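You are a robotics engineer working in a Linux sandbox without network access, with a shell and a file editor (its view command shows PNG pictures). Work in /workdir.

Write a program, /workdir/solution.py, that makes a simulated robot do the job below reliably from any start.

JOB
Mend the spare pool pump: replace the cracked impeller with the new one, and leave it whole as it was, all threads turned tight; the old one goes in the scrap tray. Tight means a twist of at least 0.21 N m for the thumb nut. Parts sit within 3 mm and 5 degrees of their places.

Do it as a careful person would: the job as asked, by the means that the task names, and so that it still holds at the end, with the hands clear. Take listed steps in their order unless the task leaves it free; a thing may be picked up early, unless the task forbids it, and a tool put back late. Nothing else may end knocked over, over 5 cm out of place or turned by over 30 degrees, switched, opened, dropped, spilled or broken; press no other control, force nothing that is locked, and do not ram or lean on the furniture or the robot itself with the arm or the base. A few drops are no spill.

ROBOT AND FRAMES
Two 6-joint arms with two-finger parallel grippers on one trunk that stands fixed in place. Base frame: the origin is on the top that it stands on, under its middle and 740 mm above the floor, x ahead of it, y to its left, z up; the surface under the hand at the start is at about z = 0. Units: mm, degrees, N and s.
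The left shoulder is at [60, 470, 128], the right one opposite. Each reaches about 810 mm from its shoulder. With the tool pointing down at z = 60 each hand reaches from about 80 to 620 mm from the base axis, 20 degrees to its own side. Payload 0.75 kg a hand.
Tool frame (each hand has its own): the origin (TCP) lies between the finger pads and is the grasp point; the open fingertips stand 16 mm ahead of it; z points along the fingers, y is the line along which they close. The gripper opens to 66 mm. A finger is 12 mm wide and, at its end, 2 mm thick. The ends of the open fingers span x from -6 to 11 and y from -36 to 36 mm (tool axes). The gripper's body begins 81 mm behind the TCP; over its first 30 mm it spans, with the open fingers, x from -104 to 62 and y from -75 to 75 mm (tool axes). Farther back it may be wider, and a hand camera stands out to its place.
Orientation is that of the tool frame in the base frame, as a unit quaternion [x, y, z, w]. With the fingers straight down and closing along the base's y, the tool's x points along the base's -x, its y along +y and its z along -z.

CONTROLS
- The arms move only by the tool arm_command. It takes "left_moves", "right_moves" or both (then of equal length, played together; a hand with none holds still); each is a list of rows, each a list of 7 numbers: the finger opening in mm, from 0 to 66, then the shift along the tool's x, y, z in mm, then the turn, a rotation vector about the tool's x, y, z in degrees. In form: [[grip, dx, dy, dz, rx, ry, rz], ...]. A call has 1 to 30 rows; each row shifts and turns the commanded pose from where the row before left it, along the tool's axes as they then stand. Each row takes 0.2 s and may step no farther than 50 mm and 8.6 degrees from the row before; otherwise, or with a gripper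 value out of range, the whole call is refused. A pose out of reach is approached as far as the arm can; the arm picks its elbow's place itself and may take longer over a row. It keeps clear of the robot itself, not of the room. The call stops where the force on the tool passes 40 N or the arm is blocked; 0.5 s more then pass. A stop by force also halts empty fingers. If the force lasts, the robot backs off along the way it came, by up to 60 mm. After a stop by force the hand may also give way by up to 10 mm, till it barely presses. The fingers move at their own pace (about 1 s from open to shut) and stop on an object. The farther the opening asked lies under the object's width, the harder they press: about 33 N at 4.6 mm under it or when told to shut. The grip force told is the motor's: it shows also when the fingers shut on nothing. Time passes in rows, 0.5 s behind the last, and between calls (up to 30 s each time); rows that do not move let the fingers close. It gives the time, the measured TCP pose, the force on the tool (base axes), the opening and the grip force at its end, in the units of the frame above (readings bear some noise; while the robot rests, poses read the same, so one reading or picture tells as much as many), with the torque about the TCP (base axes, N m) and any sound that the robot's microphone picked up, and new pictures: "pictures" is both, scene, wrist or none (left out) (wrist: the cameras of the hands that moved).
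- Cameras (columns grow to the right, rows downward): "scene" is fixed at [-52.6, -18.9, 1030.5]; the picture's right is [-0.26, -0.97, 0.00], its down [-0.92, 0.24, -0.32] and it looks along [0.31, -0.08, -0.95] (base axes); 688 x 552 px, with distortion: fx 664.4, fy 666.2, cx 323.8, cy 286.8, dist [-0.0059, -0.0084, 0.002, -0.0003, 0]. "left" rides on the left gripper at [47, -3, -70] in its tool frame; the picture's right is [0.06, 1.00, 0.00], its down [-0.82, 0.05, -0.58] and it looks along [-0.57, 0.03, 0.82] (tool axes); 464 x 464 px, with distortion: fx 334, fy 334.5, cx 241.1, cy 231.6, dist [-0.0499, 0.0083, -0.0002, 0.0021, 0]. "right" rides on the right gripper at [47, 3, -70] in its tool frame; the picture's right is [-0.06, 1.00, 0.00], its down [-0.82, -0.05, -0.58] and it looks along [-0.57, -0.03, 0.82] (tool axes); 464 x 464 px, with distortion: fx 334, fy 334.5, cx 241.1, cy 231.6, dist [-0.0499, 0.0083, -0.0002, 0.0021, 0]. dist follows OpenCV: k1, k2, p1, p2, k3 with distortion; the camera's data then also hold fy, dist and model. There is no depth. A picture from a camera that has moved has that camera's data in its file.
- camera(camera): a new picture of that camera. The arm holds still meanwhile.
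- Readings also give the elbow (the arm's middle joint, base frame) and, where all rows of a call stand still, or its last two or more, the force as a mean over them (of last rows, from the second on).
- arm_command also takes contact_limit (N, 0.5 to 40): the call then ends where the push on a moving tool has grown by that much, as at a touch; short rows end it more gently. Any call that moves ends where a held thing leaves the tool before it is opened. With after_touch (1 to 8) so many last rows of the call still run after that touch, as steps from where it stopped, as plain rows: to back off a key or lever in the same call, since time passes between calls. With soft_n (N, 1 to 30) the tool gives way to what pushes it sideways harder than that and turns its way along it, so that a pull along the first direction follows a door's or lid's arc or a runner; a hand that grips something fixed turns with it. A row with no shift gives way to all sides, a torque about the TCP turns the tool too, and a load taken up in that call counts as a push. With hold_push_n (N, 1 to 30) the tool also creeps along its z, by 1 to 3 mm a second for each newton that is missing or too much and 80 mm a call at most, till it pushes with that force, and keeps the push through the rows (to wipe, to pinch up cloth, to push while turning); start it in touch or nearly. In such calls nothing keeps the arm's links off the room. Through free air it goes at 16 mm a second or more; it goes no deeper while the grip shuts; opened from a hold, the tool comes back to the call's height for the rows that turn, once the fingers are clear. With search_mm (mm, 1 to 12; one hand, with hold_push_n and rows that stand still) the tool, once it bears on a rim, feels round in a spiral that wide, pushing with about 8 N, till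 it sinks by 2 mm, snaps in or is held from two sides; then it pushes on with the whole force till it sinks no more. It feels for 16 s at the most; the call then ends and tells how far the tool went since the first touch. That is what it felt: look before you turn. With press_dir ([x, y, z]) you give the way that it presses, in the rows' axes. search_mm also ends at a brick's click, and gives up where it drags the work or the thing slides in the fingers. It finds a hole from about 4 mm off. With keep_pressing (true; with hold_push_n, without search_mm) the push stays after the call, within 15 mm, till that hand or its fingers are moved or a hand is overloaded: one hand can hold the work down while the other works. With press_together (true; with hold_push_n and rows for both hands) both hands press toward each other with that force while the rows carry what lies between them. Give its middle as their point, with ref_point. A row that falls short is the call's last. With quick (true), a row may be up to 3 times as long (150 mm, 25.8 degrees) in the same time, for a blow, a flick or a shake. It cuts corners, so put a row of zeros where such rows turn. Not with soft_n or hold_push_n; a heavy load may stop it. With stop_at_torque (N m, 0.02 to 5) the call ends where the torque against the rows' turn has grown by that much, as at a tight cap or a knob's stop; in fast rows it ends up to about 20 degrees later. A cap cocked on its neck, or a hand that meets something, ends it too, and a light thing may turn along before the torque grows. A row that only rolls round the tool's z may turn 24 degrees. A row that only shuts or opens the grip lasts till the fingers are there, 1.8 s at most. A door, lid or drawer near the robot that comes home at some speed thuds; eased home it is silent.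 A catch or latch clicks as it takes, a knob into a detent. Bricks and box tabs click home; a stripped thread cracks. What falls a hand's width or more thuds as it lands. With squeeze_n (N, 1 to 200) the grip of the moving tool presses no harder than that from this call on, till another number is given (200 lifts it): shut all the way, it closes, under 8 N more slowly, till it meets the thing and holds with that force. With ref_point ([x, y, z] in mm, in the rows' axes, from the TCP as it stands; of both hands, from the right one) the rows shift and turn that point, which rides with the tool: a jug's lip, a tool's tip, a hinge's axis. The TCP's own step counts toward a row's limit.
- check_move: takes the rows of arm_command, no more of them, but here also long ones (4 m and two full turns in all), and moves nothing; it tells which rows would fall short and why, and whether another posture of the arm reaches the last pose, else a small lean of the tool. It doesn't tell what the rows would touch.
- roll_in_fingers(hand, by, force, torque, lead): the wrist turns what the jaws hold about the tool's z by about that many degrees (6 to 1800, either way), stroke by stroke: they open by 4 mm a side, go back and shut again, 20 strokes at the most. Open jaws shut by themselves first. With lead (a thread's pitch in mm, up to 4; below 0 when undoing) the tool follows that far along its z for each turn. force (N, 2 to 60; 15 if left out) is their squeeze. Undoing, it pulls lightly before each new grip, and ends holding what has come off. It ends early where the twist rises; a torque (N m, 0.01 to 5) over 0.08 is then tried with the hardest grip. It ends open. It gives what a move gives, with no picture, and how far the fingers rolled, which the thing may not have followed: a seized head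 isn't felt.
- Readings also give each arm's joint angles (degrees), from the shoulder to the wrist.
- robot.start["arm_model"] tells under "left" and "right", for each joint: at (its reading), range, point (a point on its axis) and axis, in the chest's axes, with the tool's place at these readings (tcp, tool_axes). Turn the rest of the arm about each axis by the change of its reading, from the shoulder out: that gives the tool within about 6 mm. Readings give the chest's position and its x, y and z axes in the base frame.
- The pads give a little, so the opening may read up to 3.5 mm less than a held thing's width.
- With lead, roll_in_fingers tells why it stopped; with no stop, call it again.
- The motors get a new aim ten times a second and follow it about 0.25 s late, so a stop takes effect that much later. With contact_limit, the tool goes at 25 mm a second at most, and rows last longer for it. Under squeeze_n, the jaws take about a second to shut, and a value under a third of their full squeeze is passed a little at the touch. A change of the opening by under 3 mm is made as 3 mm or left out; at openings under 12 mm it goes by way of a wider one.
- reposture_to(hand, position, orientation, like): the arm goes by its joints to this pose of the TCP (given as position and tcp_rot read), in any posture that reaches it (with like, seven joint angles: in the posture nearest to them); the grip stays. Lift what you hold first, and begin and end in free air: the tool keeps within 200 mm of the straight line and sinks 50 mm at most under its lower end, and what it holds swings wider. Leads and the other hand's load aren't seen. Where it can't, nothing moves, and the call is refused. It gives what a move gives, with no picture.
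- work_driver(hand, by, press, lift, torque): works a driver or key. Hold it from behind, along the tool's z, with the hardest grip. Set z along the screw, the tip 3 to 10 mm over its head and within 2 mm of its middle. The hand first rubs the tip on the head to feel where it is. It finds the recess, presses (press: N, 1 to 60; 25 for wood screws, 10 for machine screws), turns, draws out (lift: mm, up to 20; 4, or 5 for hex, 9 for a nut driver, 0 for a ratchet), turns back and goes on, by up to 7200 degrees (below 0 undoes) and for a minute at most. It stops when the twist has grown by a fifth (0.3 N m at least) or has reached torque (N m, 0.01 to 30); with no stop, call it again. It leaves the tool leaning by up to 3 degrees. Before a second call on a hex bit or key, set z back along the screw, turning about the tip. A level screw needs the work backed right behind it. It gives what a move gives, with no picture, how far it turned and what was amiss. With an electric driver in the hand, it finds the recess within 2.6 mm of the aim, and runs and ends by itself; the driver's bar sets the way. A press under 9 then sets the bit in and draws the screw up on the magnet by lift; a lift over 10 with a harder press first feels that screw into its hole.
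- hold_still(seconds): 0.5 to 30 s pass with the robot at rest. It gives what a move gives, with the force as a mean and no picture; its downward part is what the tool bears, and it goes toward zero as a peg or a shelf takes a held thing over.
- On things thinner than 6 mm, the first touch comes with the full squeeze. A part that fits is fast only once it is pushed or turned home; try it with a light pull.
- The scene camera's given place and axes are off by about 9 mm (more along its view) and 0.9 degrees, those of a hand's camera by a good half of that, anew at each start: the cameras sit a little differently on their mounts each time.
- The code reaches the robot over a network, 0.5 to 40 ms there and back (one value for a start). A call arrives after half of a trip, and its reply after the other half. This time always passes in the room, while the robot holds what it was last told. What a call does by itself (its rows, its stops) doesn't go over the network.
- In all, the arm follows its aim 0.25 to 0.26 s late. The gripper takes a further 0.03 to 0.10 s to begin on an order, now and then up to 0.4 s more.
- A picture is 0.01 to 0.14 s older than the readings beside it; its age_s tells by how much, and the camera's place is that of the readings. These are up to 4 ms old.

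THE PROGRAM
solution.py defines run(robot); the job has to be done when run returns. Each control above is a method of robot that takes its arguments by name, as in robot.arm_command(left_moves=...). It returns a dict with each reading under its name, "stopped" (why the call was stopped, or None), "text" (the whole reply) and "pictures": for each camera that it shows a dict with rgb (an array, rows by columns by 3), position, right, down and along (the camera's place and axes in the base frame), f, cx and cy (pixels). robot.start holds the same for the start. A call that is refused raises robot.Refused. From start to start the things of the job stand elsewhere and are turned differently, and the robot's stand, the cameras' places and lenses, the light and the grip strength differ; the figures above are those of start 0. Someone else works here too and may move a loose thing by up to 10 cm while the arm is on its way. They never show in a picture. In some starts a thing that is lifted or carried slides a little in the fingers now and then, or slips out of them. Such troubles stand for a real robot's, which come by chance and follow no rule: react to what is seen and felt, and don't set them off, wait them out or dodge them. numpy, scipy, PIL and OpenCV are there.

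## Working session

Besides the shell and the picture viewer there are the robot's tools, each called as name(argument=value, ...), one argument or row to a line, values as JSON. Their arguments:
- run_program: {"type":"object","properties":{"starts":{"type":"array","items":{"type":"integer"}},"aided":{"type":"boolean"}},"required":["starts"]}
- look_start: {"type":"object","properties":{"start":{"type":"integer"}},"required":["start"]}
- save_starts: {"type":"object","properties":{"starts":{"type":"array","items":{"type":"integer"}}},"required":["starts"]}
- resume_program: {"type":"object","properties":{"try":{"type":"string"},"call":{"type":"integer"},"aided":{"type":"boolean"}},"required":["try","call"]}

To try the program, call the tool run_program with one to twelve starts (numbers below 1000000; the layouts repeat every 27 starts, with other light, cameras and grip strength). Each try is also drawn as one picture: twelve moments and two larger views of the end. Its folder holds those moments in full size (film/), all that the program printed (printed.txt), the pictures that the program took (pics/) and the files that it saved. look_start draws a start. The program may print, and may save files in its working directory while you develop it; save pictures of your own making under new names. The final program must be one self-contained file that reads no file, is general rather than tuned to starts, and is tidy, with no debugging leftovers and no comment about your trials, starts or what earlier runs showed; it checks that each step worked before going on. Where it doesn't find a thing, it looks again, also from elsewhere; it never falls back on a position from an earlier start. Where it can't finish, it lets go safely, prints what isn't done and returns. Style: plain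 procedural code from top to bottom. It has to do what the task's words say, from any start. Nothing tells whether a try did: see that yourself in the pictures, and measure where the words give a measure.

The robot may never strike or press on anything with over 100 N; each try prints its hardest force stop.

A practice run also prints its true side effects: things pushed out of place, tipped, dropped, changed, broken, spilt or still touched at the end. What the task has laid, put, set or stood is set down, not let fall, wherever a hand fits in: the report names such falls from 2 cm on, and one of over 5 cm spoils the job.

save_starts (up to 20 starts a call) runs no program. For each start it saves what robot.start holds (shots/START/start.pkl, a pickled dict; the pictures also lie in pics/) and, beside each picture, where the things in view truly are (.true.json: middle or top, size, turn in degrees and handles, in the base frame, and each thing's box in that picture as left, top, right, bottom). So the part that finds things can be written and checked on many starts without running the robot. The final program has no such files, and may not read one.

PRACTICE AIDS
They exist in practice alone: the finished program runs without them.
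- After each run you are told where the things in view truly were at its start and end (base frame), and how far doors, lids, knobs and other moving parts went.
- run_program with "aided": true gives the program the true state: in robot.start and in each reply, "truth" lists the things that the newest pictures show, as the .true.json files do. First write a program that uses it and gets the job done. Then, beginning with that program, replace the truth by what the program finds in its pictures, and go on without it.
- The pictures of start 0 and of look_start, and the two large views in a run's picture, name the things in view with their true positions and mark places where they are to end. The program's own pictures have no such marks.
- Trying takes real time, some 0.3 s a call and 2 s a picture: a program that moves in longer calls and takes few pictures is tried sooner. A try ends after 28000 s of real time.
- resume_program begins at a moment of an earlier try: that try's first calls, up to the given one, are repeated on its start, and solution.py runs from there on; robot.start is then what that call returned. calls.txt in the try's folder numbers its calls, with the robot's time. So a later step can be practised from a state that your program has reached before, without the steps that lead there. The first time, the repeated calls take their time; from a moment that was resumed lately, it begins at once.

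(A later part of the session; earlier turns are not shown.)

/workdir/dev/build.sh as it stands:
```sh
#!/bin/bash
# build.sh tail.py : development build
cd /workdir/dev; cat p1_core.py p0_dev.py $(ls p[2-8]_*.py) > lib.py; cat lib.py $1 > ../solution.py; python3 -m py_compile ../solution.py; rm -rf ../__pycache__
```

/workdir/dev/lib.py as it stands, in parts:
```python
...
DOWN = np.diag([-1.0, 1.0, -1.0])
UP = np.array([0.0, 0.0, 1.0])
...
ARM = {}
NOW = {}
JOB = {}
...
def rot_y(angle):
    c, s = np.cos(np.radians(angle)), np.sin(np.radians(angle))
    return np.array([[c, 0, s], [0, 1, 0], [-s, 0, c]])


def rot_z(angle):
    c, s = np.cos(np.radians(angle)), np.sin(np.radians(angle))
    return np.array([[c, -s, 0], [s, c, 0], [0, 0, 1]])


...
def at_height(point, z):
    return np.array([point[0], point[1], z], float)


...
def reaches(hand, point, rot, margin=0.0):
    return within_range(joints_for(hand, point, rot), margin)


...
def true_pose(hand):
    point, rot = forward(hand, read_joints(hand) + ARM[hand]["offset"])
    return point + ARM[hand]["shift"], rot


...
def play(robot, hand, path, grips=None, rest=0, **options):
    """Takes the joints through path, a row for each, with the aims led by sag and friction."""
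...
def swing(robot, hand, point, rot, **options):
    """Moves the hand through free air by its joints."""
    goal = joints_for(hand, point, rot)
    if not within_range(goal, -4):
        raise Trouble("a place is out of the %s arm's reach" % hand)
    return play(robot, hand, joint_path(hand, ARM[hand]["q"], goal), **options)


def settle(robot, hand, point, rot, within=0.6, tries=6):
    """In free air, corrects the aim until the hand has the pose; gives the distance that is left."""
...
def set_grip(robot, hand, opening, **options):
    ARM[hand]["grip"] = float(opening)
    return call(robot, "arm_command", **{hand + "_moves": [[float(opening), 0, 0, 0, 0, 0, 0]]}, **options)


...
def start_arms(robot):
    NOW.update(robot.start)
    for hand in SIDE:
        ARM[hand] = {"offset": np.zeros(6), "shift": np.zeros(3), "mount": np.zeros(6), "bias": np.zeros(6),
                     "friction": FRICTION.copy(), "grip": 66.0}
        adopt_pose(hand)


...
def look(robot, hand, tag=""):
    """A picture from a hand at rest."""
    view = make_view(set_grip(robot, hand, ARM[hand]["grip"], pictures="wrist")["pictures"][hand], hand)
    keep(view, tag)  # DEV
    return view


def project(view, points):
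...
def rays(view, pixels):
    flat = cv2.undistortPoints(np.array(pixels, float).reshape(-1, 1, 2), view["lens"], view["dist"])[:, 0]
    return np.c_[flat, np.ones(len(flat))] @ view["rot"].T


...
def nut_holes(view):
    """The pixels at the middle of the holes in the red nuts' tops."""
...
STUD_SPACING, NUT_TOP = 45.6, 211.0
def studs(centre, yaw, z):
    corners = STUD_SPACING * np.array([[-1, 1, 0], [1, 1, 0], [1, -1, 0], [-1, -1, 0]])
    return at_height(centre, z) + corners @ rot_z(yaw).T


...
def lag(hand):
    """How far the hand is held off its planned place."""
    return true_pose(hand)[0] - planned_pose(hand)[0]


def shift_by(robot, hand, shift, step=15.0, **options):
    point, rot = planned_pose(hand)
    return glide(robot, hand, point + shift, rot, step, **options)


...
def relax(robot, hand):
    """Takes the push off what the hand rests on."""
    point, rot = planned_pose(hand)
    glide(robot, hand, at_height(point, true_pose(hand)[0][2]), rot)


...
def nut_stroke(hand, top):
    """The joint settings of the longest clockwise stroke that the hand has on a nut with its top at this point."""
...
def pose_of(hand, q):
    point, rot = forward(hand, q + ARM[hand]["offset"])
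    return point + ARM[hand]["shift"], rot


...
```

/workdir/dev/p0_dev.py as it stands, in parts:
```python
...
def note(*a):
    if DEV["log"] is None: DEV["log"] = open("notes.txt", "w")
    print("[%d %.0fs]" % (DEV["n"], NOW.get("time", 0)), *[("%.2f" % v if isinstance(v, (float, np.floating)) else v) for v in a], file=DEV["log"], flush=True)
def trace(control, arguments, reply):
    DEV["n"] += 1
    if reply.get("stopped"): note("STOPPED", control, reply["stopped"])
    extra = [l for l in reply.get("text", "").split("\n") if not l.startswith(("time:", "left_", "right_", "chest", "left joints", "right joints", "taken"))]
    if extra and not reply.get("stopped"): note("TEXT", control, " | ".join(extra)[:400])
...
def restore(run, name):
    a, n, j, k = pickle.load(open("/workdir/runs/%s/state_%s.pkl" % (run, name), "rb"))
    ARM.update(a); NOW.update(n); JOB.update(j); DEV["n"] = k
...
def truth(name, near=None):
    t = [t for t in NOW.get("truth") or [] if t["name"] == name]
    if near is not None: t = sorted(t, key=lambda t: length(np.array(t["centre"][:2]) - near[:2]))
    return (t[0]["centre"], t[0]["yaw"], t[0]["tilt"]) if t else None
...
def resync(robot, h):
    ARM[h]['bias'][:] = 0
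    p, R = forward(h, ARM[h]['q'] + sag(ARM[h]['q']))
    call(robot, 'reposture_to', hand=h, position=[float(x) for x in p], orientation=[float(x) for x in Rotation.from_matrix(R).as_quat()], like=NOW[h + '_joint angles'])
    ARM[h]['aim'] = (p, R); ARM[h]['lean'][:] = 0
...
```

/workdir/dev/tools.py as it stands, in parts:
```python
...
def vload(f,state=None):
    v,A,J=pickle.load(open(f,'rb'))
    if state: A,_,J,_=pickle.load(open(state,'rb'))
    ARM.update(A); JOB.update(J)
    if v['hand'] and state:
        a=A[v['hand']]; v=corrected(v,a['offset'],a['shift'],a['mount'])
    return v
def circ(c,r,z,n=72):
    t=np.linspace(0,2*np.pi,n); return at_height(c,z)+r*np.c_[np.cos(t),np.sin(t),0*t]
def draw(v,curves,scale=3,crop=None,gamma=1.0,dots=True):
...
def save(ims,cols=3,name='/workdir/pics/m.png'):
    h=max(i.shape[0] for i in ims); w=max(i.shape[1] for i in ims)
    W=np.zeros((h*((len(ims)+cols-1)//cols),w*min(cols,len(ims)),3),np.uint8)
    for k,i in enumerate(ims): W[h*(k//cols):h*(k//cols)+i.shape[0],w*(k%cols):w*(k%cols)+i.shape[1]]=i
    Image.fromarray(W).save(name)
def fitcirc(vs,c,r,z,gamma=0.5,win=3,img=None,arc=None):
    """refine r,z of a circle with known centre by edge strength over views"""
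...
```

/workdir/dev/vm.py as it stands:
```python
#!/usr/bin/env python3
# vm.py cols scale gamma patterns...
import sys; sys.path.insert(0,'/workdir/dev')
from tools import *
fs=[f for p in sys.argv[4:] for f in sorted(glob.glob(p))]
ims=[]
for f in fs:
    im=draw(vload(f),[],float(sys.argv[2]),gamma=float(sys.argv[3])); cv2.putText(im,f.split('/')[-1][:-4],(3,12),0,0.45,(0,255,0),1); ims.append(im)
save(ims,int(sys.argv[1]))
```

View /workdir/pics/m.png

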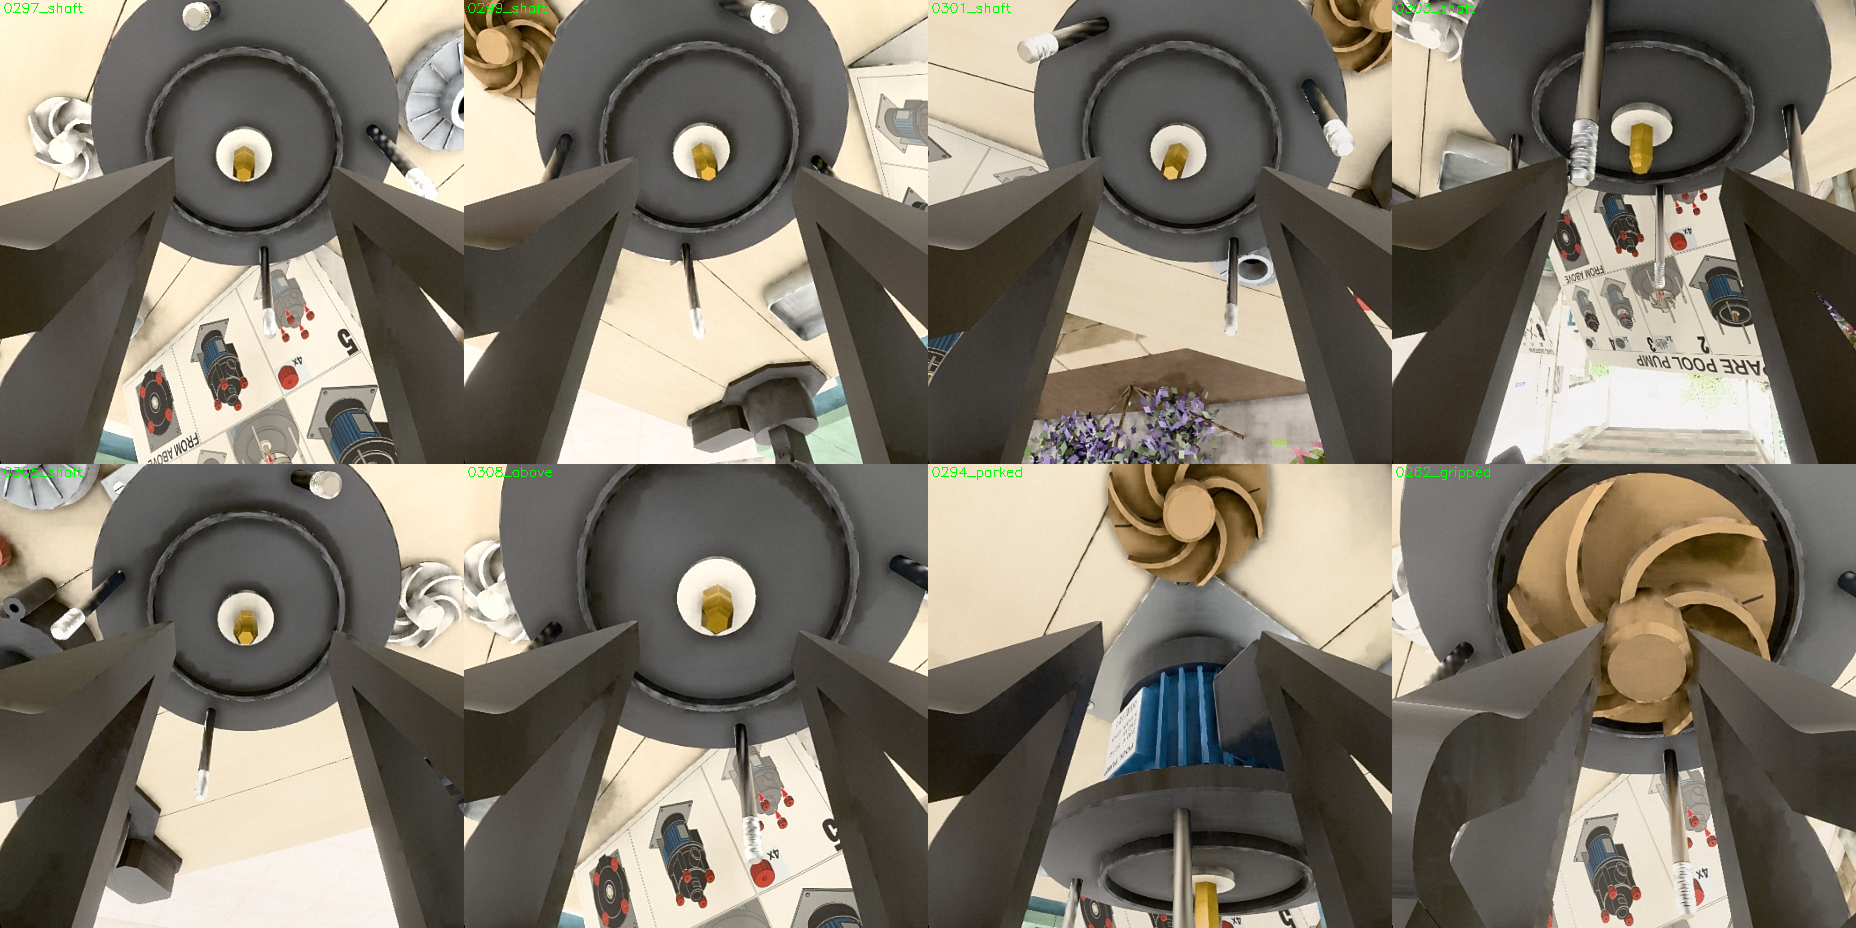

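```bash
cd /workdir; python3 - <<'E'
import sys; sys.path.insert(0,'dev')
from tools import *
fs=sorted(glob.glob('runs/017_start0/views/*shaft*'))+glob.glob('runs/017_start0/views/*above*')
vs=[vload(f) for f in fs]; c=JOB['pump']; print(c,JOB['yaw'])
res=[]
for r,z in ((13,142),(48,143),(46.6,142)):
    res.append(fitcirc(vs,c,r,z,win=2)); print(res[-1])
def hexa(r,z,a=0):
    t=np.radians(JOB['yaw']+a+60*np.arange(7)); P=at_height(c,z)+r*np.c_[np.cos(t),np.sin(t),0*t]
    return np.concatenate([np.linspace(p,q,5) for p,q in zip(P,P[1:])])
cur=[circ(c,r,z,48) for _,r,z in res]+[hexa(5.77,142),hexa(5.77,158),hexa(3.8,164)]
save([draw(vs[i],cur,8,(185,85,305,195),0.8) for i in (5,3,1)]+[draw(vs[i],[],8,(185,85,305,195),0.8) for i in (5,3,1)],3)
E
```

```text
[281.12 112.16   0.  ] 1.2705953588255672
[  8.48  14.2  141.8 ]
[  5.64  46.4  142.6 ]
[  5.64  46.4  142.6 ]
```

View /workdir/pics/m.png

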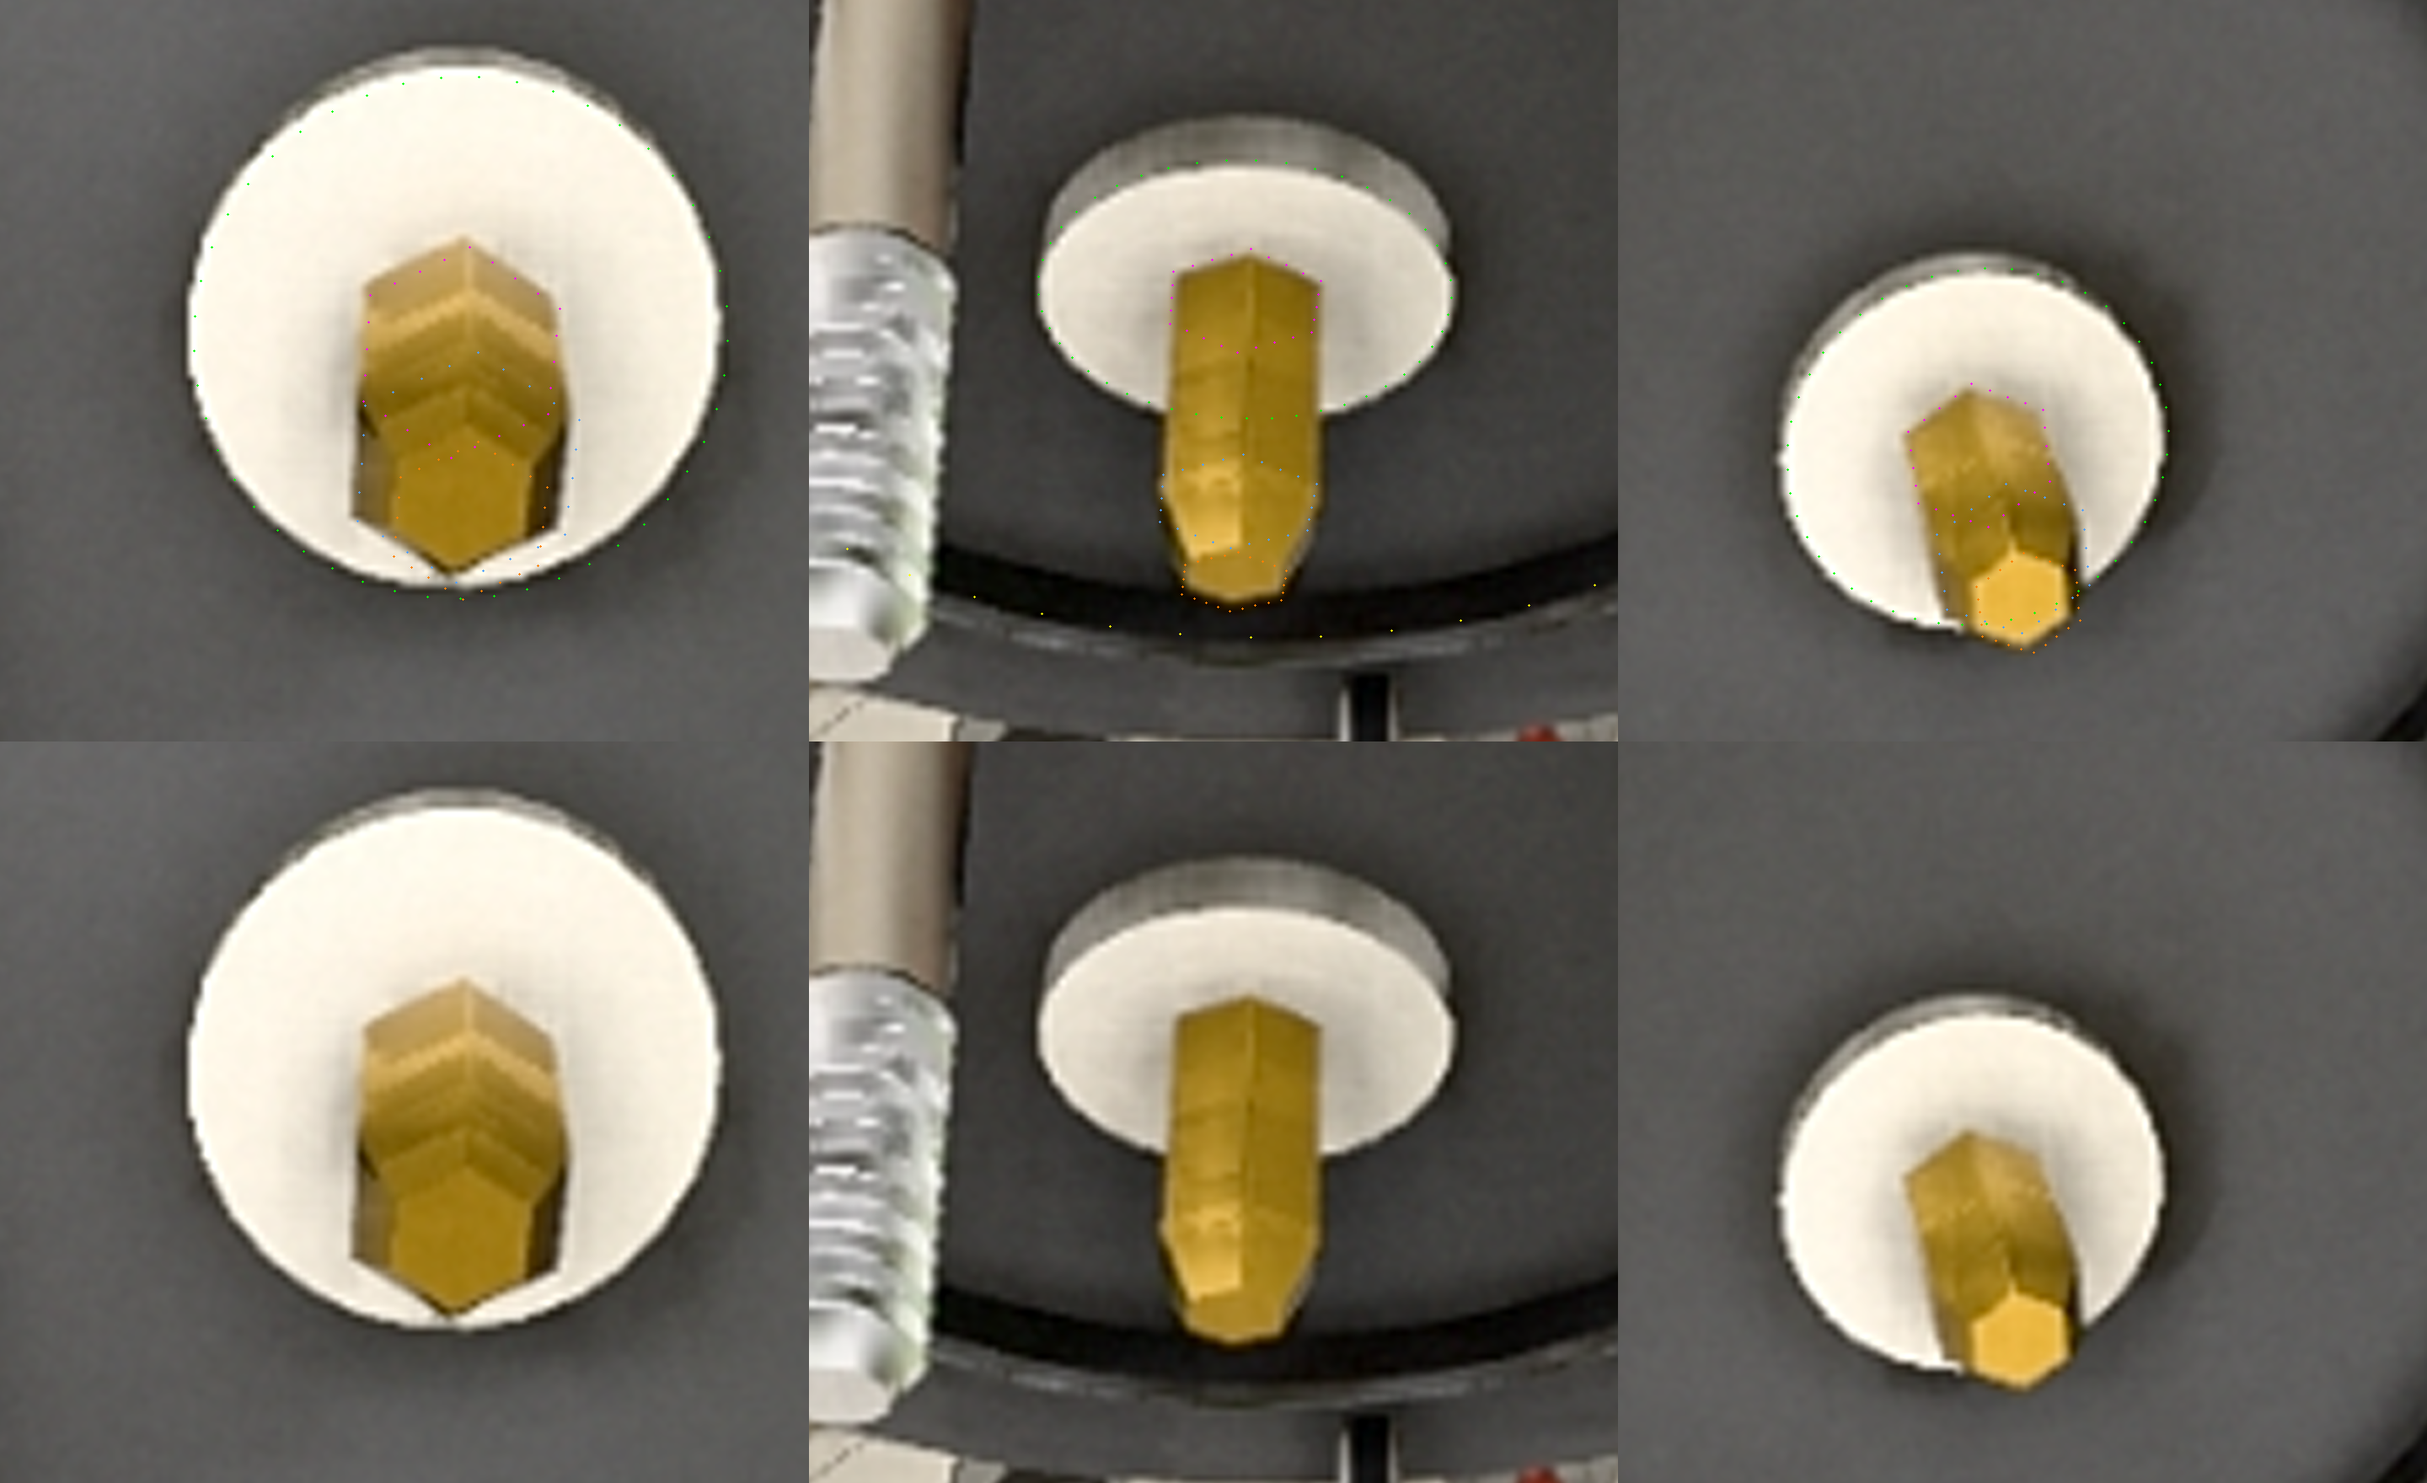

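```bash
cd /workdir/dev; python3 - <<'E'
s=open('p0_dev.py').read()
s=s.replace('"right joints", "taken"','"right joints", "taken", "stops so far"')
open('p0_dev.py','w').write(s)
E
cat > t8.py <<'E'
def run(robot):
    restore('010_start0','free'); NOW.update(robot.start)
    h='left'; c=JOB['pump']; N=studs(c,JOB['yaw'],NUT_TOP)
    shift_by(robot,h,UP*12,5); resync(robot,h)
    v=look(robot,h,'held'); hole=nut_holes(v); ray=rays(v,hole)[0]
    note('hole',hole)
    # assume top at tool z=1
    o=v['tool'].T@(v['at']-v['tcp']); d=v['tool'].T@ray
    for z in (0,1,2): note(z,o+d*(z-o[2])/d[2])
    for off in ((0,0),(1.5,0),(0,-1.5),(2.5,0),(0,2.5),(-3.5,0)):
        top=N[0]+[off[0],off[1],0]
        st=nut_stroke(h,top+UP*16); play(robot,h,[st[0]],rest=1); p,R=pose_of(h,st[0]); settle(robot,h,p,R,0.6,3)
        note('OFF',off,truth('thumb nut',top))
        for k in range(7):
            shift_by(robot,h,-UP*2,2); note('  down',true_pose(h)[0]-N[0],lag(h),NOW[h+'_ft_force'])
        q=ARM[h]['q']
        for a in np.linspace(-165,165,5)[1:]:
            play(robot,h,[np.r_[q[:5],-a]]); note('  roll',a,true_pose(h)[0]-N[0],NOW[h+'_ft_force'],NOW[h+'_torque'])
        look(robot,h,'rolled'); note(truth('thumb nut',top))
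        z=true_pose(h)[0][2]; relax(robot,h); shift_by(robot,h,UP*6,3); dz=true_pose(h)[0][2]-z; note('  pull',dz)
        for k in range(3):
            if dz>3: break
            shift_by(robot,h,-UP*5,3); q=ARM[h]['q']
            if k: play(robot,h,[q,np.r_[q[:5],-165],np.r_[q[:5],-165]],[42,42,0])
            play(robot,h,[np.r_[q[:5],165]]); z=true_pose(h)[0][2]; shift_by(robot,h,UP*6,3); dz=true_pose(h)[0][2]-z; note('  undo pull',dz)
        shift_by(robot,h,UP*8,3)
E
./build.sh t8.py
```

```text
(no output)
```

resume_program(
  try="runs/010_start0",
  call=69,
  aided=true,
)

```text
start 0: the program ran to its end; ended at 247 s after 128 calls; force stops 0; side effects: none; picture: runs/018_start0/film.png
truly, at the start (base frame, mm): new impeller middle [168.0, -18.0, 16.0], turned -116.0 degrees; pump diffuser middle [277.0, 106.0, 161.0], turned -90.0 degrees; pump housing middle [264.0, 106.0, 181.0], turned -90.0 degrees; thumb nut middle [232.0, 152.0, 202.0], turned -90.0 degrees; thumb nut middle [323.0, 152.0, 202.0], turned -90.0 degrees; thumb nut middle [232.0, 61.0, 202.0], turned -90.0 degrees; thumb nut middle [323.0, 61.0, 202.0], turned -90.0 degrees; cracked impeller middle [277.0, 106.0, 158.0], turned -90.0 degrees; spare scrap top [257.0, -244.0, 4.0], turned -90.0 degrees; scrap tray middle [257.0, -244.0, 15.0], turned -90.0 degrees; leaflet middle [478.0, -194.0, 133.0], turned -95.0 degrees
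truly, at the end (base frame, mm): new impeller middle [168.0, -18.0, 16.0], turned -116.0 degrees; pump diffuser middle [277.0, 106.0, 161.0], turned -90.0 degrees; pump housing middle [264.0, 106.0, 181.0], turned -90.0 degrees; thumb nut middle [232.0, 152.0, 206.0], turned -5.0 degrees; thumb nut middle [323.0, 152.0, 202.0], turned -90.0 degrees; thumb nut middle [232.0, 61.0, 202.0], turned -90.0 degrees; thumb nut middle [323.0, 61.0, 202.0], turned -90.0 degrees; cracked impeller middle [277.0, 106.0, 158.0], turned -90.0 degrees; spare scrap top [257.0, -244.0, 4.0], turned -90.0 degrees; scrap tray middle [257.0, -244.0, 15.0], turned -90.0 degrees; leaflet middle [478.0, -194.0, 133.0], turned -95.0 degrees
```

```bash
cd /workdir; cat runs/018_start0/notes.txt | cut -c1-160 | grep -v settle
```

```text
[72 127s] hole [[253.59 220.35]]
[72 127s] 0 [-0.77 -0.24  0.  ]
[72 127s] 1 [-1.43 -0.16  1.  ]
[72 127s] 2 [-2.08 -0.08  2.  ]
[76 130s] OFF (0, 0) ([232.0, 151.0, 219.0], 53.0, 0)
[77 131s]   down [-0.15 -0.58 14.55] [-0.01  0.01  0.3 ] [2.8, -7.8, 3.3]
[78 132s]   down [ 0.14 -1.17 13.03] [ 0.28 -0.58  0.79] [2.8, -6.1, 2.6]
[79 133s]   down [ 0.32 -1.14 10.03] [ 0.46 -0.55 -0.21] [2.0, -5.9, 3.2]
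[80 134s]   down [ 0.11 -0.83  9.13] [ 0.25 -0.24  0.88] [1.8, -2.6, 2.7]
[81 135s]   down [ 0.1  -0.52  8.33] [0.25 0.07 2.09] [1.6, -4.5, 9.1]
[82 136s]   down [ 0.01 -0.23  8.05] [0.15 0.36 3.8 ] [0.8, -2.4, 13.6]
[83 137s]   down [-0.02  0.51  4.66] [0.12 1.09 2.41] [-1.0, 1.5, 10.7]
[84 138s]   roll -82.50 [-0.03  0.52  4.44] [0.2, -1.3, 12.4] [0.36, 0.26, 0.06]
[85 140s]   roll 0.00 [0.05 0.54 4.19] [-1.9, 4.2, 9.0] [0.0, 0.23, 0.1]
[86 141s]   roll 82.50 [0.05 0.54 3.9 ] [-0.1, -0.8, 8.9] [0.28, 0.31, 0.07]
[87 142s]   roll 165.00 [0.05 0.44 3.61] [-1.7, 1.4, 7.0] [0.12, 0.16, 0.09]
[88 143s] ([232.0, 152.0, 207.0], 83.0, 0)
[90 145s]   pull 0.17
[92 147s] TEXT arm_command left hand out of reach, approached as far as the arm can: row 1 (row 1: joint 6 at its end (1 is at the shoulder); short by 2.0 mm an
[93 148s]   undo pull 0.22
[97 153s]   undo pull 0.35
[101 158s]   undo pull 0.15
[106 163s] OFF (1.5, 0) ([232.0, 152.0, 206.0], 20.0, 0)
[107 164s]   down [-0.14  0.03  9.12] [-0.1  -0.01  2.2 ] [4.9, -8.7, -13.6]
[108 165s]   down [-0.14  0.13  9.11] [-0.1   0.1   4.19] [4.4, -9.1, -11.4]
[109 166s]   down [-0.15  0.14  9.09] [-0.1   0.1   6.17] [3.9, -8.1, -3.9]
[110 167s]   down [-0.15  0.14  9.07] [-0.11  0.11  8.15] [2.4, -5.9, -2.6]
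[111 168s]   down [-0.07  0.26  9.03] [-0.03  0.23 10.11] [1.4, -4.9, 2.9]
[112 169s]   down [-0.07  0.26  8.92] [-0.03  0.23 12.  ] [1.7, -4.7, 4.5]
[113 170s]   down [-0.07  0.36  8.91] [-0.03  0.33 13.99] [1.6, -4.7, 6.6]
[114 171s] TEXT arm_command left hand out of reach, approached as far as the arm can: row 2 (row 2: joint 6 at its end (1 is at the shoulder); short by 1.0 mm a
[114 171s]   roll -82.50 [-0.07  0.36  8.92] [0.5, -4.3, 5.9] [0.29, 0.21, 0.67]
[115 171s] TEXT arm_command left hand out of reach, approached as far as the arm can: row 1 (row 1: joint 6 at its end (1 is at the shoulder); short by 1.0 mm a
[115 171s]   roll 0.00 [-0.17  0.35  8.82] [-0.3, -1.7, 3.9] [0.18, 0.28, 0.75]
[116 172s] TEXT arm_command left hand out of reach, approached as far as the arm can: row 1 (row 1: joint 6 at its end (1 is at the shoulder); short by 1.0 mm a
[116 172s]   roll 82.50 [-0.17  0.35  8.82] [-0.5, -1.7, 3.7] [0.18, 0.36, 0.71]
[117 173s] TEXT arm_command left hand out of reach, approached as far as the arm can: row 1 (row 1: joint 6 at its end (1 is at the shoulder); short by 1.0 mm a
[117 173s]   roll 165.00 [-0.17  0.35  8.82] [-0.8, -0.3, 3.6] [0.12, 0.52, 0.82]
[118 174s] ([232.0, 152.0, 206.0], 17.0, 0)
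[120 175s]   pull 5.88
[121 177s] STOPPED arm_command stopped in row 3 (left hand): the held thing left the tool; the commanded pose is now the measured one
[122 178s] TEXT arm_command left hand out of reach, approached as far as the arm can: row 1 (row 1: joint 6 at its end (1 is at the shoulder); short by 4.0 mm a
[125 181s] OFF (0, -1.5) ([232.0, 152.0, 206.0], 16.0, 0)
[126 182s]   down [-0.94  0.6  20.8 ] [0.86 0.44 2.15] [0.6, -1.4, 5.2]
[127 183s]   down [-0.93  0.59 20.71] [0.87 0.44 4.06] [2.0, -3.5, 10.7]
[128 184s]   down [-0.93  0.69 20.72] [0.87 0.53 6.07] [1.8, -2.8, 11.2]
[129 185s]   down [-0.94  0.79 20.68] [0.86 0.64 8.03] [0.8, -1.9, 12.8]
[130 186s]   down [-1.03  0.79 20.69] [ 0.77  0.63 10.04] [0.6, -2.0, 15.3]
[131 187s]   down [-1.04  0.89 20.67] [ 0.76  0.74 12.02] [-0.3, -1.0, 16.4]
[132 188s]   down [-1.04  0.99 20.56] [ 0.76  0.84 13.91] [0.0, -1.0, 20.1]
[133 189s] TEXT arm_command left hand out of reach, approached as far as the arm can: row 2 (row 2: joint 6 at its end (1 is at the shoulder); short by 1.0 mm a
[133 189s]   roll -82.50 [-1.64  0.38 20.42] [-1.2, -1.5, 15.9] [0.21, 0.16, 0.75]
[134 189s] TEXT arm_command left hand out of reach, approached as far as the arm can: row 1 (row 1: joint 6 at its end (1 is at the shoulder); short by 1.0 mm a
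[134 189s]   roll 0.00 [-1.64  0.38 20.32] [-2.2, -0.4, 17.3] [0.18, 0.13, 0.77]
[135 190s] TEXT arm_command left hand out of reach, approached as far as the arm can: row 1 (row 1: joint 6 at its end (1 is at the shoulder); short by 1.0 mm a
[135 190s]   roll 82.50 [-1.63  0.37 20.34] [-1.4, -0.2, 18.5] [0.24, 0.17, 0.75]
[136 191s] TEXT arm_command left hand out of reach, approached as far as the arm can: row 1 (row 1: joint 6 at its end (1 is at the shoulder); short by 1.0 mm a
[136 191s]   roll 165.00 [-1.71  0.35 20.37] [-2.7, -0.7, 18.3] [0.25, 0.17, 0.87]
[137 192s] ([232.0, 152.0, 206.0], 15.0, 0)
[139 194s]   pull 10.37
[141 195s] TEXT arm_command left hand out of reach, approached as far as the arm can: row 1 (row 1: joint 6 at its end (1 is at the shoulder); short by 5.0 mm a
[144 198s] OFF (2.5, 0) ([232.0, 152.0, 206.0], 15.0, 0)
[145 200s]   down [-2.06  2.51 20.79] [-2.01  0.1   1.91] [3.3, -7.4, 7.0]
[146 200s]   down [-2.07  2.62 20.65] [-2.02  0.21  3.77] [3.6, -6.5, 9.8]
[147 201s]   down [-2.16  2.62 20.65] [-2.11  0.2   5.77] [1.6, -4.2, 12.3]
[148 202s]   down [-2.25  2.71 20.66] [-2.2   0.3   7.78] [3.0, -7.6, 11.7]
[149 203s]   down [-2.26  2.82 20.62] [-2.21  0.41  9.74] [2.4, -4.5, 14.1]
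[150 204s]   down [-2.27  2.92 20.61] [-2.22  0.51 11.73] [0.9, -3.7, 16.2]
[151 205s]   down [-2.36  3.01 20.61] [-2.31  0.6  13.72] [1.4, -3.0, 18.6]
[152 206s] TEXT arm_command left hand out of reach, approached as far as the arm can: row 2 (row 2: joint 6 at its end (1 is at the shoulder); short by 1.0 mm a
[152 206s]   roll -82.50 [-1.57  3.72 20.56] [-1.7, -0.4, 15.4] [0.09, -0.09, 0.8]
[153 207s] TEXT arm_command left hand out of reach, approached as far as the arm can: row 1 (row 1: joint 6 at its end (1 is at the shoulder); short by 1.0 mm a
[153 207s]   roll 0.00 [-1.57  3.72 20.56] [-2.1, -1.1, 15.3] [0.01, -0.11, 0.82]
[154 208s] TEXT arm_command left hand out of reach, approached as far as the arm can: row 1 (row 1: joint 6 at its end (1 is at the shoulder); short by 1.0 mm a
[154 208s]   roll 82.50 [-1.72  3.57 20.57] [-0.7, -0.2, 15.1] [0.01, -0.08, 0.83]
[155 208s] TEXT arm_command left hand out of reach, approached as far as the arm can: row 1 (row 1: joint 6 at its end (1 is at the shoulder); short by 1.0 mm a
[155 208s]   roll 165.00 [-1.72  3.57 20.57] [0.4, -3.8, 16.8] [0.09, 0.02, 0.69]
[156 209s] ([232.0, 152.0, 206.0], -5.0, 0)
[158 211s]   pull 11.43
[160 213s] TEXT arm_command left hand out of reach, approached as far as the arm can: row 1 (row 1: joint 6 at its end (1 is at the shoulder); short by 4.0 mm a
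[163 216s] OFF (0, 2.5) ([232.0, 152.0, 206.0], -5.0, 0)
[164 217s]   down [-6.46  7.15 52.21] [-2.91  3.03 19.16] [-3.3, 5.6, -5.1]
[165 218s]   down [-5.75  6.05 52.4 ] [-2.19  1.93 21.35] [1.6, -1.4, 2.5]
[166 219s]   down [-5.84  5.77 50.5 ] [-2.29  1.64 21.45] [1.7, -2.4, 2.5]
[167 220s]   down [-6.05  6.3  47.41] [-2.5   2.17 20.36] [2.1, -4.1, 3.1]
[168 221s]   down [-5.75  6.21 45.72] [-2.2   2.09 20.67] [2.0, -3.7, 4.0]
[169 222s]   down [-5.87  6.56 42.8 ] [-2.32  2.43 19.75] [3.4, -5.0, 3.5]
[170 223s]   down [-5.96  6.05 41.81] [-2.4   1.93 20.76] [2.1, -4.9, 3.8]
[171 224s] TEXT arm_command left hand out of reach, approached as far as the arm can: row 2 (row 2: joint 6 at its end (1 is at the shoulder); short by 1.0 mm a
[171 224s]   roll -82.50 [-6.06  6.57 39.94] [0.8, -4.8, 1.8] [0.05, 0.08, 0.7]
[172 224s] TEXT arm_command left hand out of reach, approached as far as the arm can: row 1 (row 1: joint 6 at its end (1 is at the shoulder); short by 1.0 mm a
[172 224s]   roll 0.00 [-7.23  5.93 40.14] [1.6, -6.3, 4.3] [0.1, 0.11, 0.71]
[173 225s] TEXT arm_command left hand out of reach, approached as far as the arm can: row 1 (row 1: joint 6 at its end (1 is at the shoulder); short by 1.0 mm a
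[173 225s]   roll 82.50 [-8.01  5.41 39.73] [1.1, -6.8, 3.5] [0.14, 0.14, 0.71]
[174 226s] TEXT arm_command left hand out of reach, approached as far as the arm can: row 1 (row 1: joint 6 at its end (1 is at the shoulder); short by 1.0 mm a
[174 226s]   roll 165.00 [-9.09  4.88 39.83] [1.3, -6.2, 3.5] [0.1, 0.12, 0.8]
[175 226s] ([232.0, 152.0, 206.0], -5.0, 0)
[177 228s]   pull 22.50
[179 230s] TEXT arm_command left hand out of reach, approached as far as the arm can: row 1 (row 1: joint 6 at its end (1 is at the shoulder); short by 8.0 mm a
[182 233s] OFF (-3.5, 0) ([232.0, 152.0, 206.0], -5.0, 0)
[183 234s]   down [-17.48  -1.89 148.6 ] [-7.95 -3.95 70.94] [-2.6, 7.7, -7.6]
[184 235s]   down [-17.17  -2.79 148.9 ] [-7.63 -4.85 73.24] [1.8, -2.5, 4.6]
[185 236s]   down [-16.85  -3.35 145.41] [-7.31 -5.41 71.74] [2.1, -4.0, 5.9]
[186 237s]   down [-16.31  -4.39 141.57] [-6.78 -6.45 69.9 ] [3.7, -6.0, 5.7]
[187 238s]   down [-16.08  -4.94 137.99] [-6.55 -7.   68.32] [4.0, -7.4, 6.5]
[188 239s]   down [-15.98  -4.81 135.98] [-6.44 -6.87 68.31] [4.9, -8.4, 6.8]
[189 240s]   down [-15.84  -5.08 133.98] [-6.31 -7.14 68.32] [5.0, -8.3, 6.6]
[190 241s] TEXT arm_command left hand out of reach, approached as far as the arm can: row 2 (row 2: joint 6 at its end (1 is at the shoulder); short by 1.0 mm a
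[190 241s]   roll -82.50 [-16.54  -4.09 134.27] [-0.4, -2.0, -0.1] [-0.01, -0.1, 0.78]
[191 242s] TEXT arm_command left hand out of reach, approached as far as the arm can: row 1 (row 1: joint 6 at its end (1 is at the shoulder); short by 1.0 mm a
[191 242s]   roll 0.00 [-17.33  -4.41 134.47] [0.7, -5.0, 2.6] [0.01, -0.02, 0.69]
[192 242s] TEXT arm_command left hand out of reach, approached as far as the arm can: row 1 (row 1: joint 6 at its end (1 is at the shoulder); short by 1.0 mm a
[192 242s]   roll 82.50 [-18.31  -4.94 134.58] [1.1, -5.0, 2.8] [0.02, -0.02, 0.65]
[193 243s] TEXT arm_command left hand out of reach, approached as far as the arm can: row 1 (row 1: joint 6 at its end (1 is at the shoulder); short by 1.0 mm a
[193 243s]   roll 165.00 [-18.69  -5.34 134.56] [1.5, -8.6, 6.0] [0.16, 0.01, 0.82]
[194 244s] ([232.0, 152.0, 206.0], -5.0, 0)
[195 245s] TEXT arm_command left hand out of reach, approached as far as the arm can: row 4 (row 4: joint 5, 6 at its end (1 is at the shoulder); short by 16.0 
[196 246s] TEXT arm_command left hand out of reach, approached as far as the arm can: row 3 (row 3: joint 5, 6 at its end (1 is at the shoulder); short by 4.0 m
[196 246s]   pull 42.50
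[197 247s] TEXT arm_command left hand out of reach, approached as far as the arm can: row 2 (row 2: joint 5, 6 at its end (1 is at the shoulder); short by 4.0 m
```

```bash
cd /workdir/dev; cat > t9.py <<'E'
def run(robot):
    start_arms(robot)
    swing(robot,'right',np.array([300.,-170,290]),rot_z(90)@DOWN)
    R0=rot_z(90)@DOWN
    # left camera looks horizontally along -y
    look_dir=np.array([0.0,-1,-0.05]); 
    Rl=rot_z(-90)@rot_y(-55)@DOWN
    cam=np.array([300.,190,370]); p=cam-Rl@[47,0,-70]
    for t in (55,50,45,40):
        Rl=rot_z(-90)@rot_y(-t)@DOWN; p=cam-Rl@[47,0,-70]
        if reaches('left',p,Rl): break
    note(t,p)
    swing(robot,'left',p,Rl); set_grip(robot,'left',66)
    for a,g in ((0,66),(90,66),(0,30),(-90,30),(-150,30),(-45,66)):
        ARM['right']['grip']=g
        swing(robot,'right',np.array([300.,-170,290]),R0@rot_z(a),rest=3)
        JOB['other']=true_pose('right'); look(robot,'left','hand')
E
./build.sh t9.py
```

```text
(no output)
```

run_program(
  starts=[0],
  aided=true,
)

```text
start 0: the program ran to its end; ended at 48 s after 17 calls; force stops 0; side effects: none; picture: runs/019_start0/film.png
truly, at the start (base frame, mm): new impeller middle [168.0, -18.0, 16.0], turned -116.0 degrees; pump diffuser middle [277.0, 106.0, 161.0], turned -90.0 degrees; pump housing middle [264.0, 106.0, 181.0], turned -90.0 degrees; thumb nut middle [232.0, 152.0, 202.0], turned -90.0 degrees; thumb nut middle [323.0, 152.0, 202.0], turned -90.0 degrees; thumb nut middle [232.0, 61.0, 202.0], turned -90.0 degrees; thumb nut middle [323.0, 61.0, 202.0], turned -90.0 degrees; cracked impeller middle [277.0, 106.0, 158.0], turned -90.0 degrees; spare scrap top [257.0, -244.0, 4.0], turned -90.0 degrees; scrap tray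 middle [257.0, -244.0, 15.0], turned -90.0 degrees; leaflet middle [478.0, -194.0, 133.0], turned -95.0 degrees
truly, at the end (base frame, mm): new impeller middle [168.0, -18.0, 16.0], turned -116.0 degrees; pump diffuser middle [277.0, 106.0, 161.0], turned -90.0 degrees; pump housing middle [264.0, 106.0, 181.0], turned -90.0 degrees; thumb nut middle [232.0, 152.0, 202.0], turned -90.0 degrees; thumb nut middle [323.0, 152.0, 202.0], turned -90.0 degrees; thumb nut middle [232.0, 61.0, 202.0], turned -90.0 degrees; thumb nut middle [323.0, 61.0, 202.0], turned -90.0 degrees; cracked impeller middle [277.0, 106.0, 158.0], turned -90.0 degrees; spare scrap top [257.0, -244.0, 4.0], turned -90.0 degrees; leaflet middle [478.0, -194.0, 133.0], turned -95.0 degrees; scrap tray middle [257.0, -244.0, 15.0], turned -90.0 degrees
```

```bash
cd /workdir; cat runs/019_start0/notes.txt | cut -c1-160; python3 dev/vm.py 3 1.3 0.6 'runs/019_start0/views/*hand*'
```

```text
[1 4s] 55 [300.   105.7  368.35]
```

View /workdir/pics/m.png

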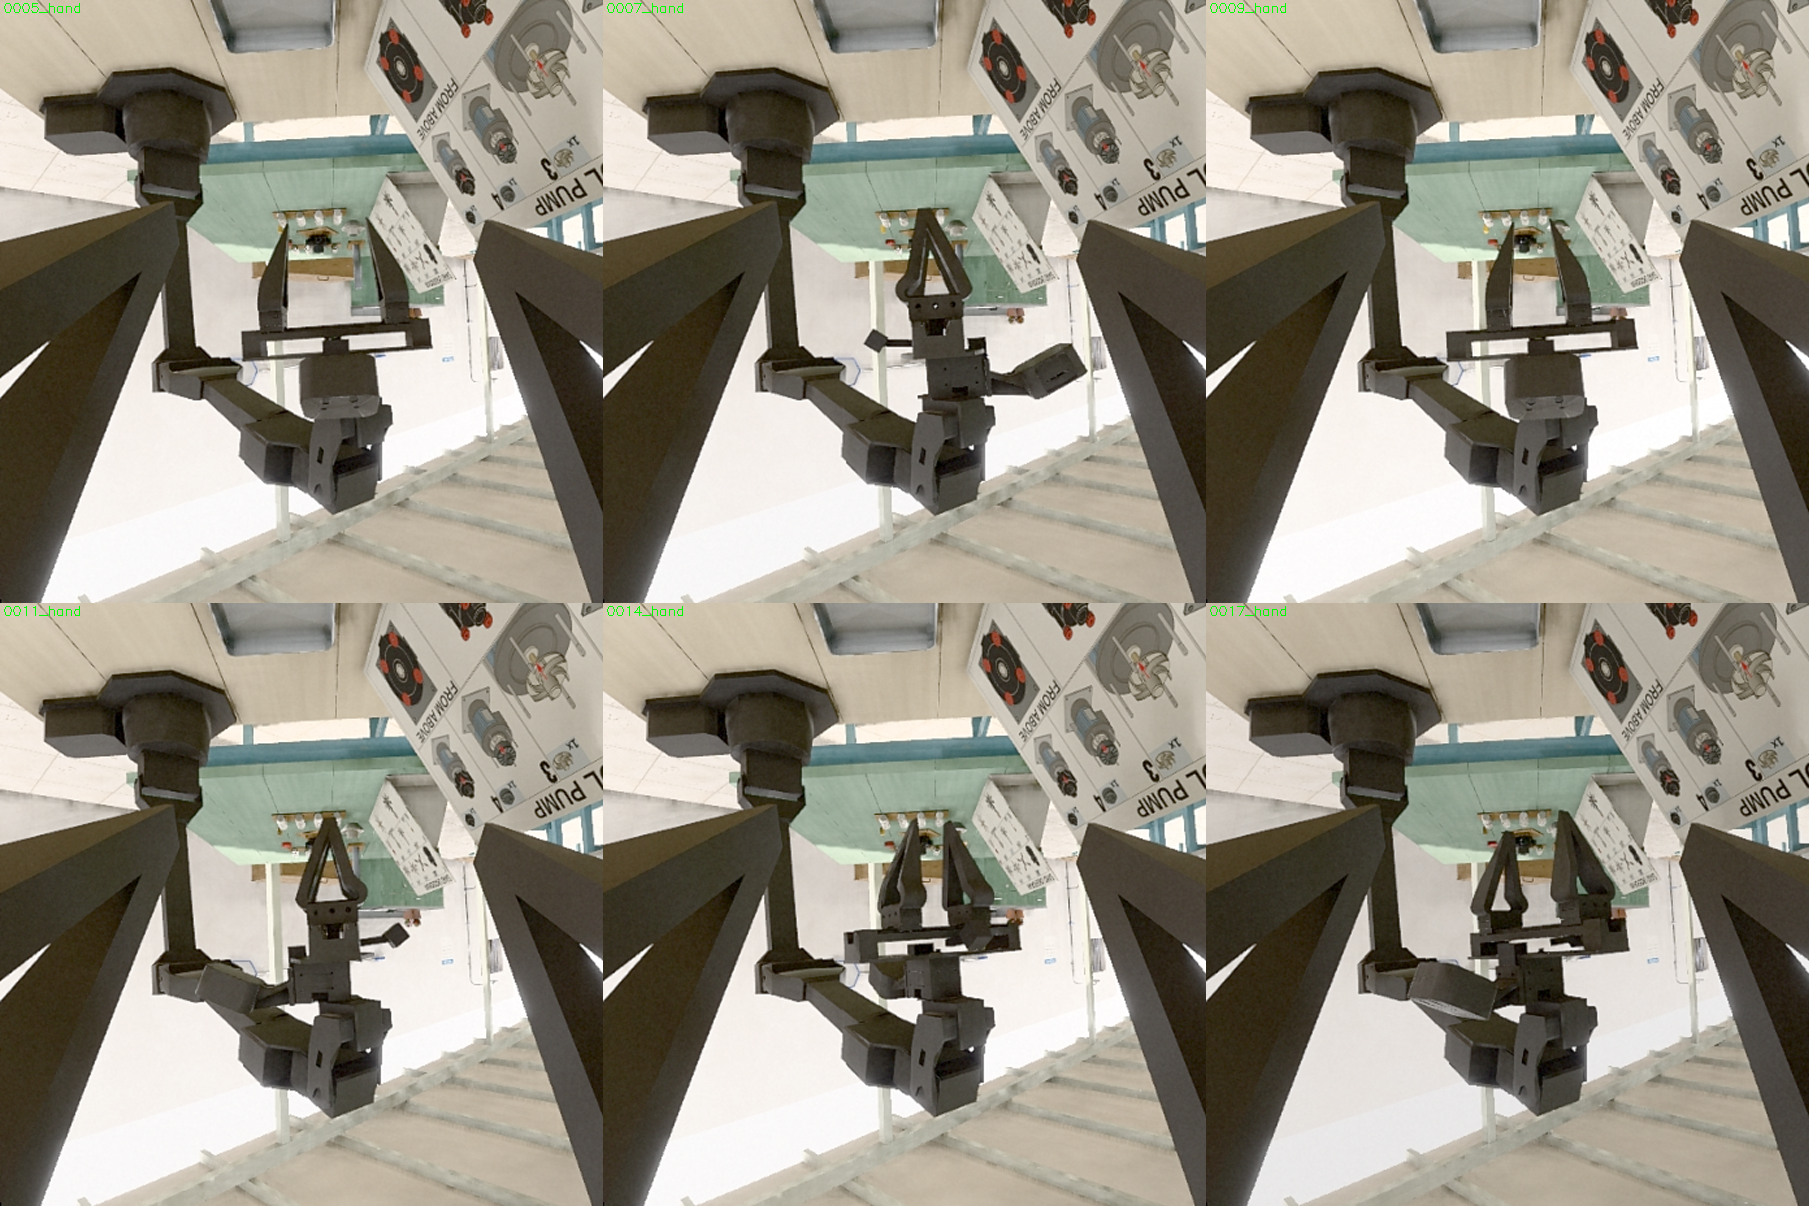

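```bash
cd /workdir; python3 - <<'E'
import sys; sys.path.insert(0,'dev')
from tools import *
ims=[]
for f,ax in (('0007',0),('0011',0),('0005',1)):
    v=vload('runs/019_start0/views/%s_hand.pkl'%f); p,R=JOB['other']
    u,w=np.meshgrid(np.arange(-150,150,0.4),np.arange(-270,50,0.4))
    P=np.zeros(u.shape+(3,)); P[...,ax]=u; P[...,2]=w
    uv=project(v,p+P@R.T).astype(np.float32)
    im=cv2.remap((255*(v['rgb']/255.)**0.6).astype(np.uint8),uv[...,0],uv[...,1],cv2.INTER_CUBIC)
    for a in range(-140,150,20):
        x=int((a+150)/0.4); cv2.line(im,(x,0),(x,799),(0,200,0) if a else (255,0,0),1); cv2.putText(im,str(a),(x+1,795),0,0.4,(255,0,0),1)
    for a in range(-260,50,20):
        y=int((a+270)/0.4); cv2.line(im,(0,y),(749,y),(0,200,0) if a else (255,0,0),1); cv2.putText(im,str(a),(0,y-2),0,0.4,(255,0,0),1)
    ims.append(im)
save(ims,3)
E
```

```text
(no output)
```

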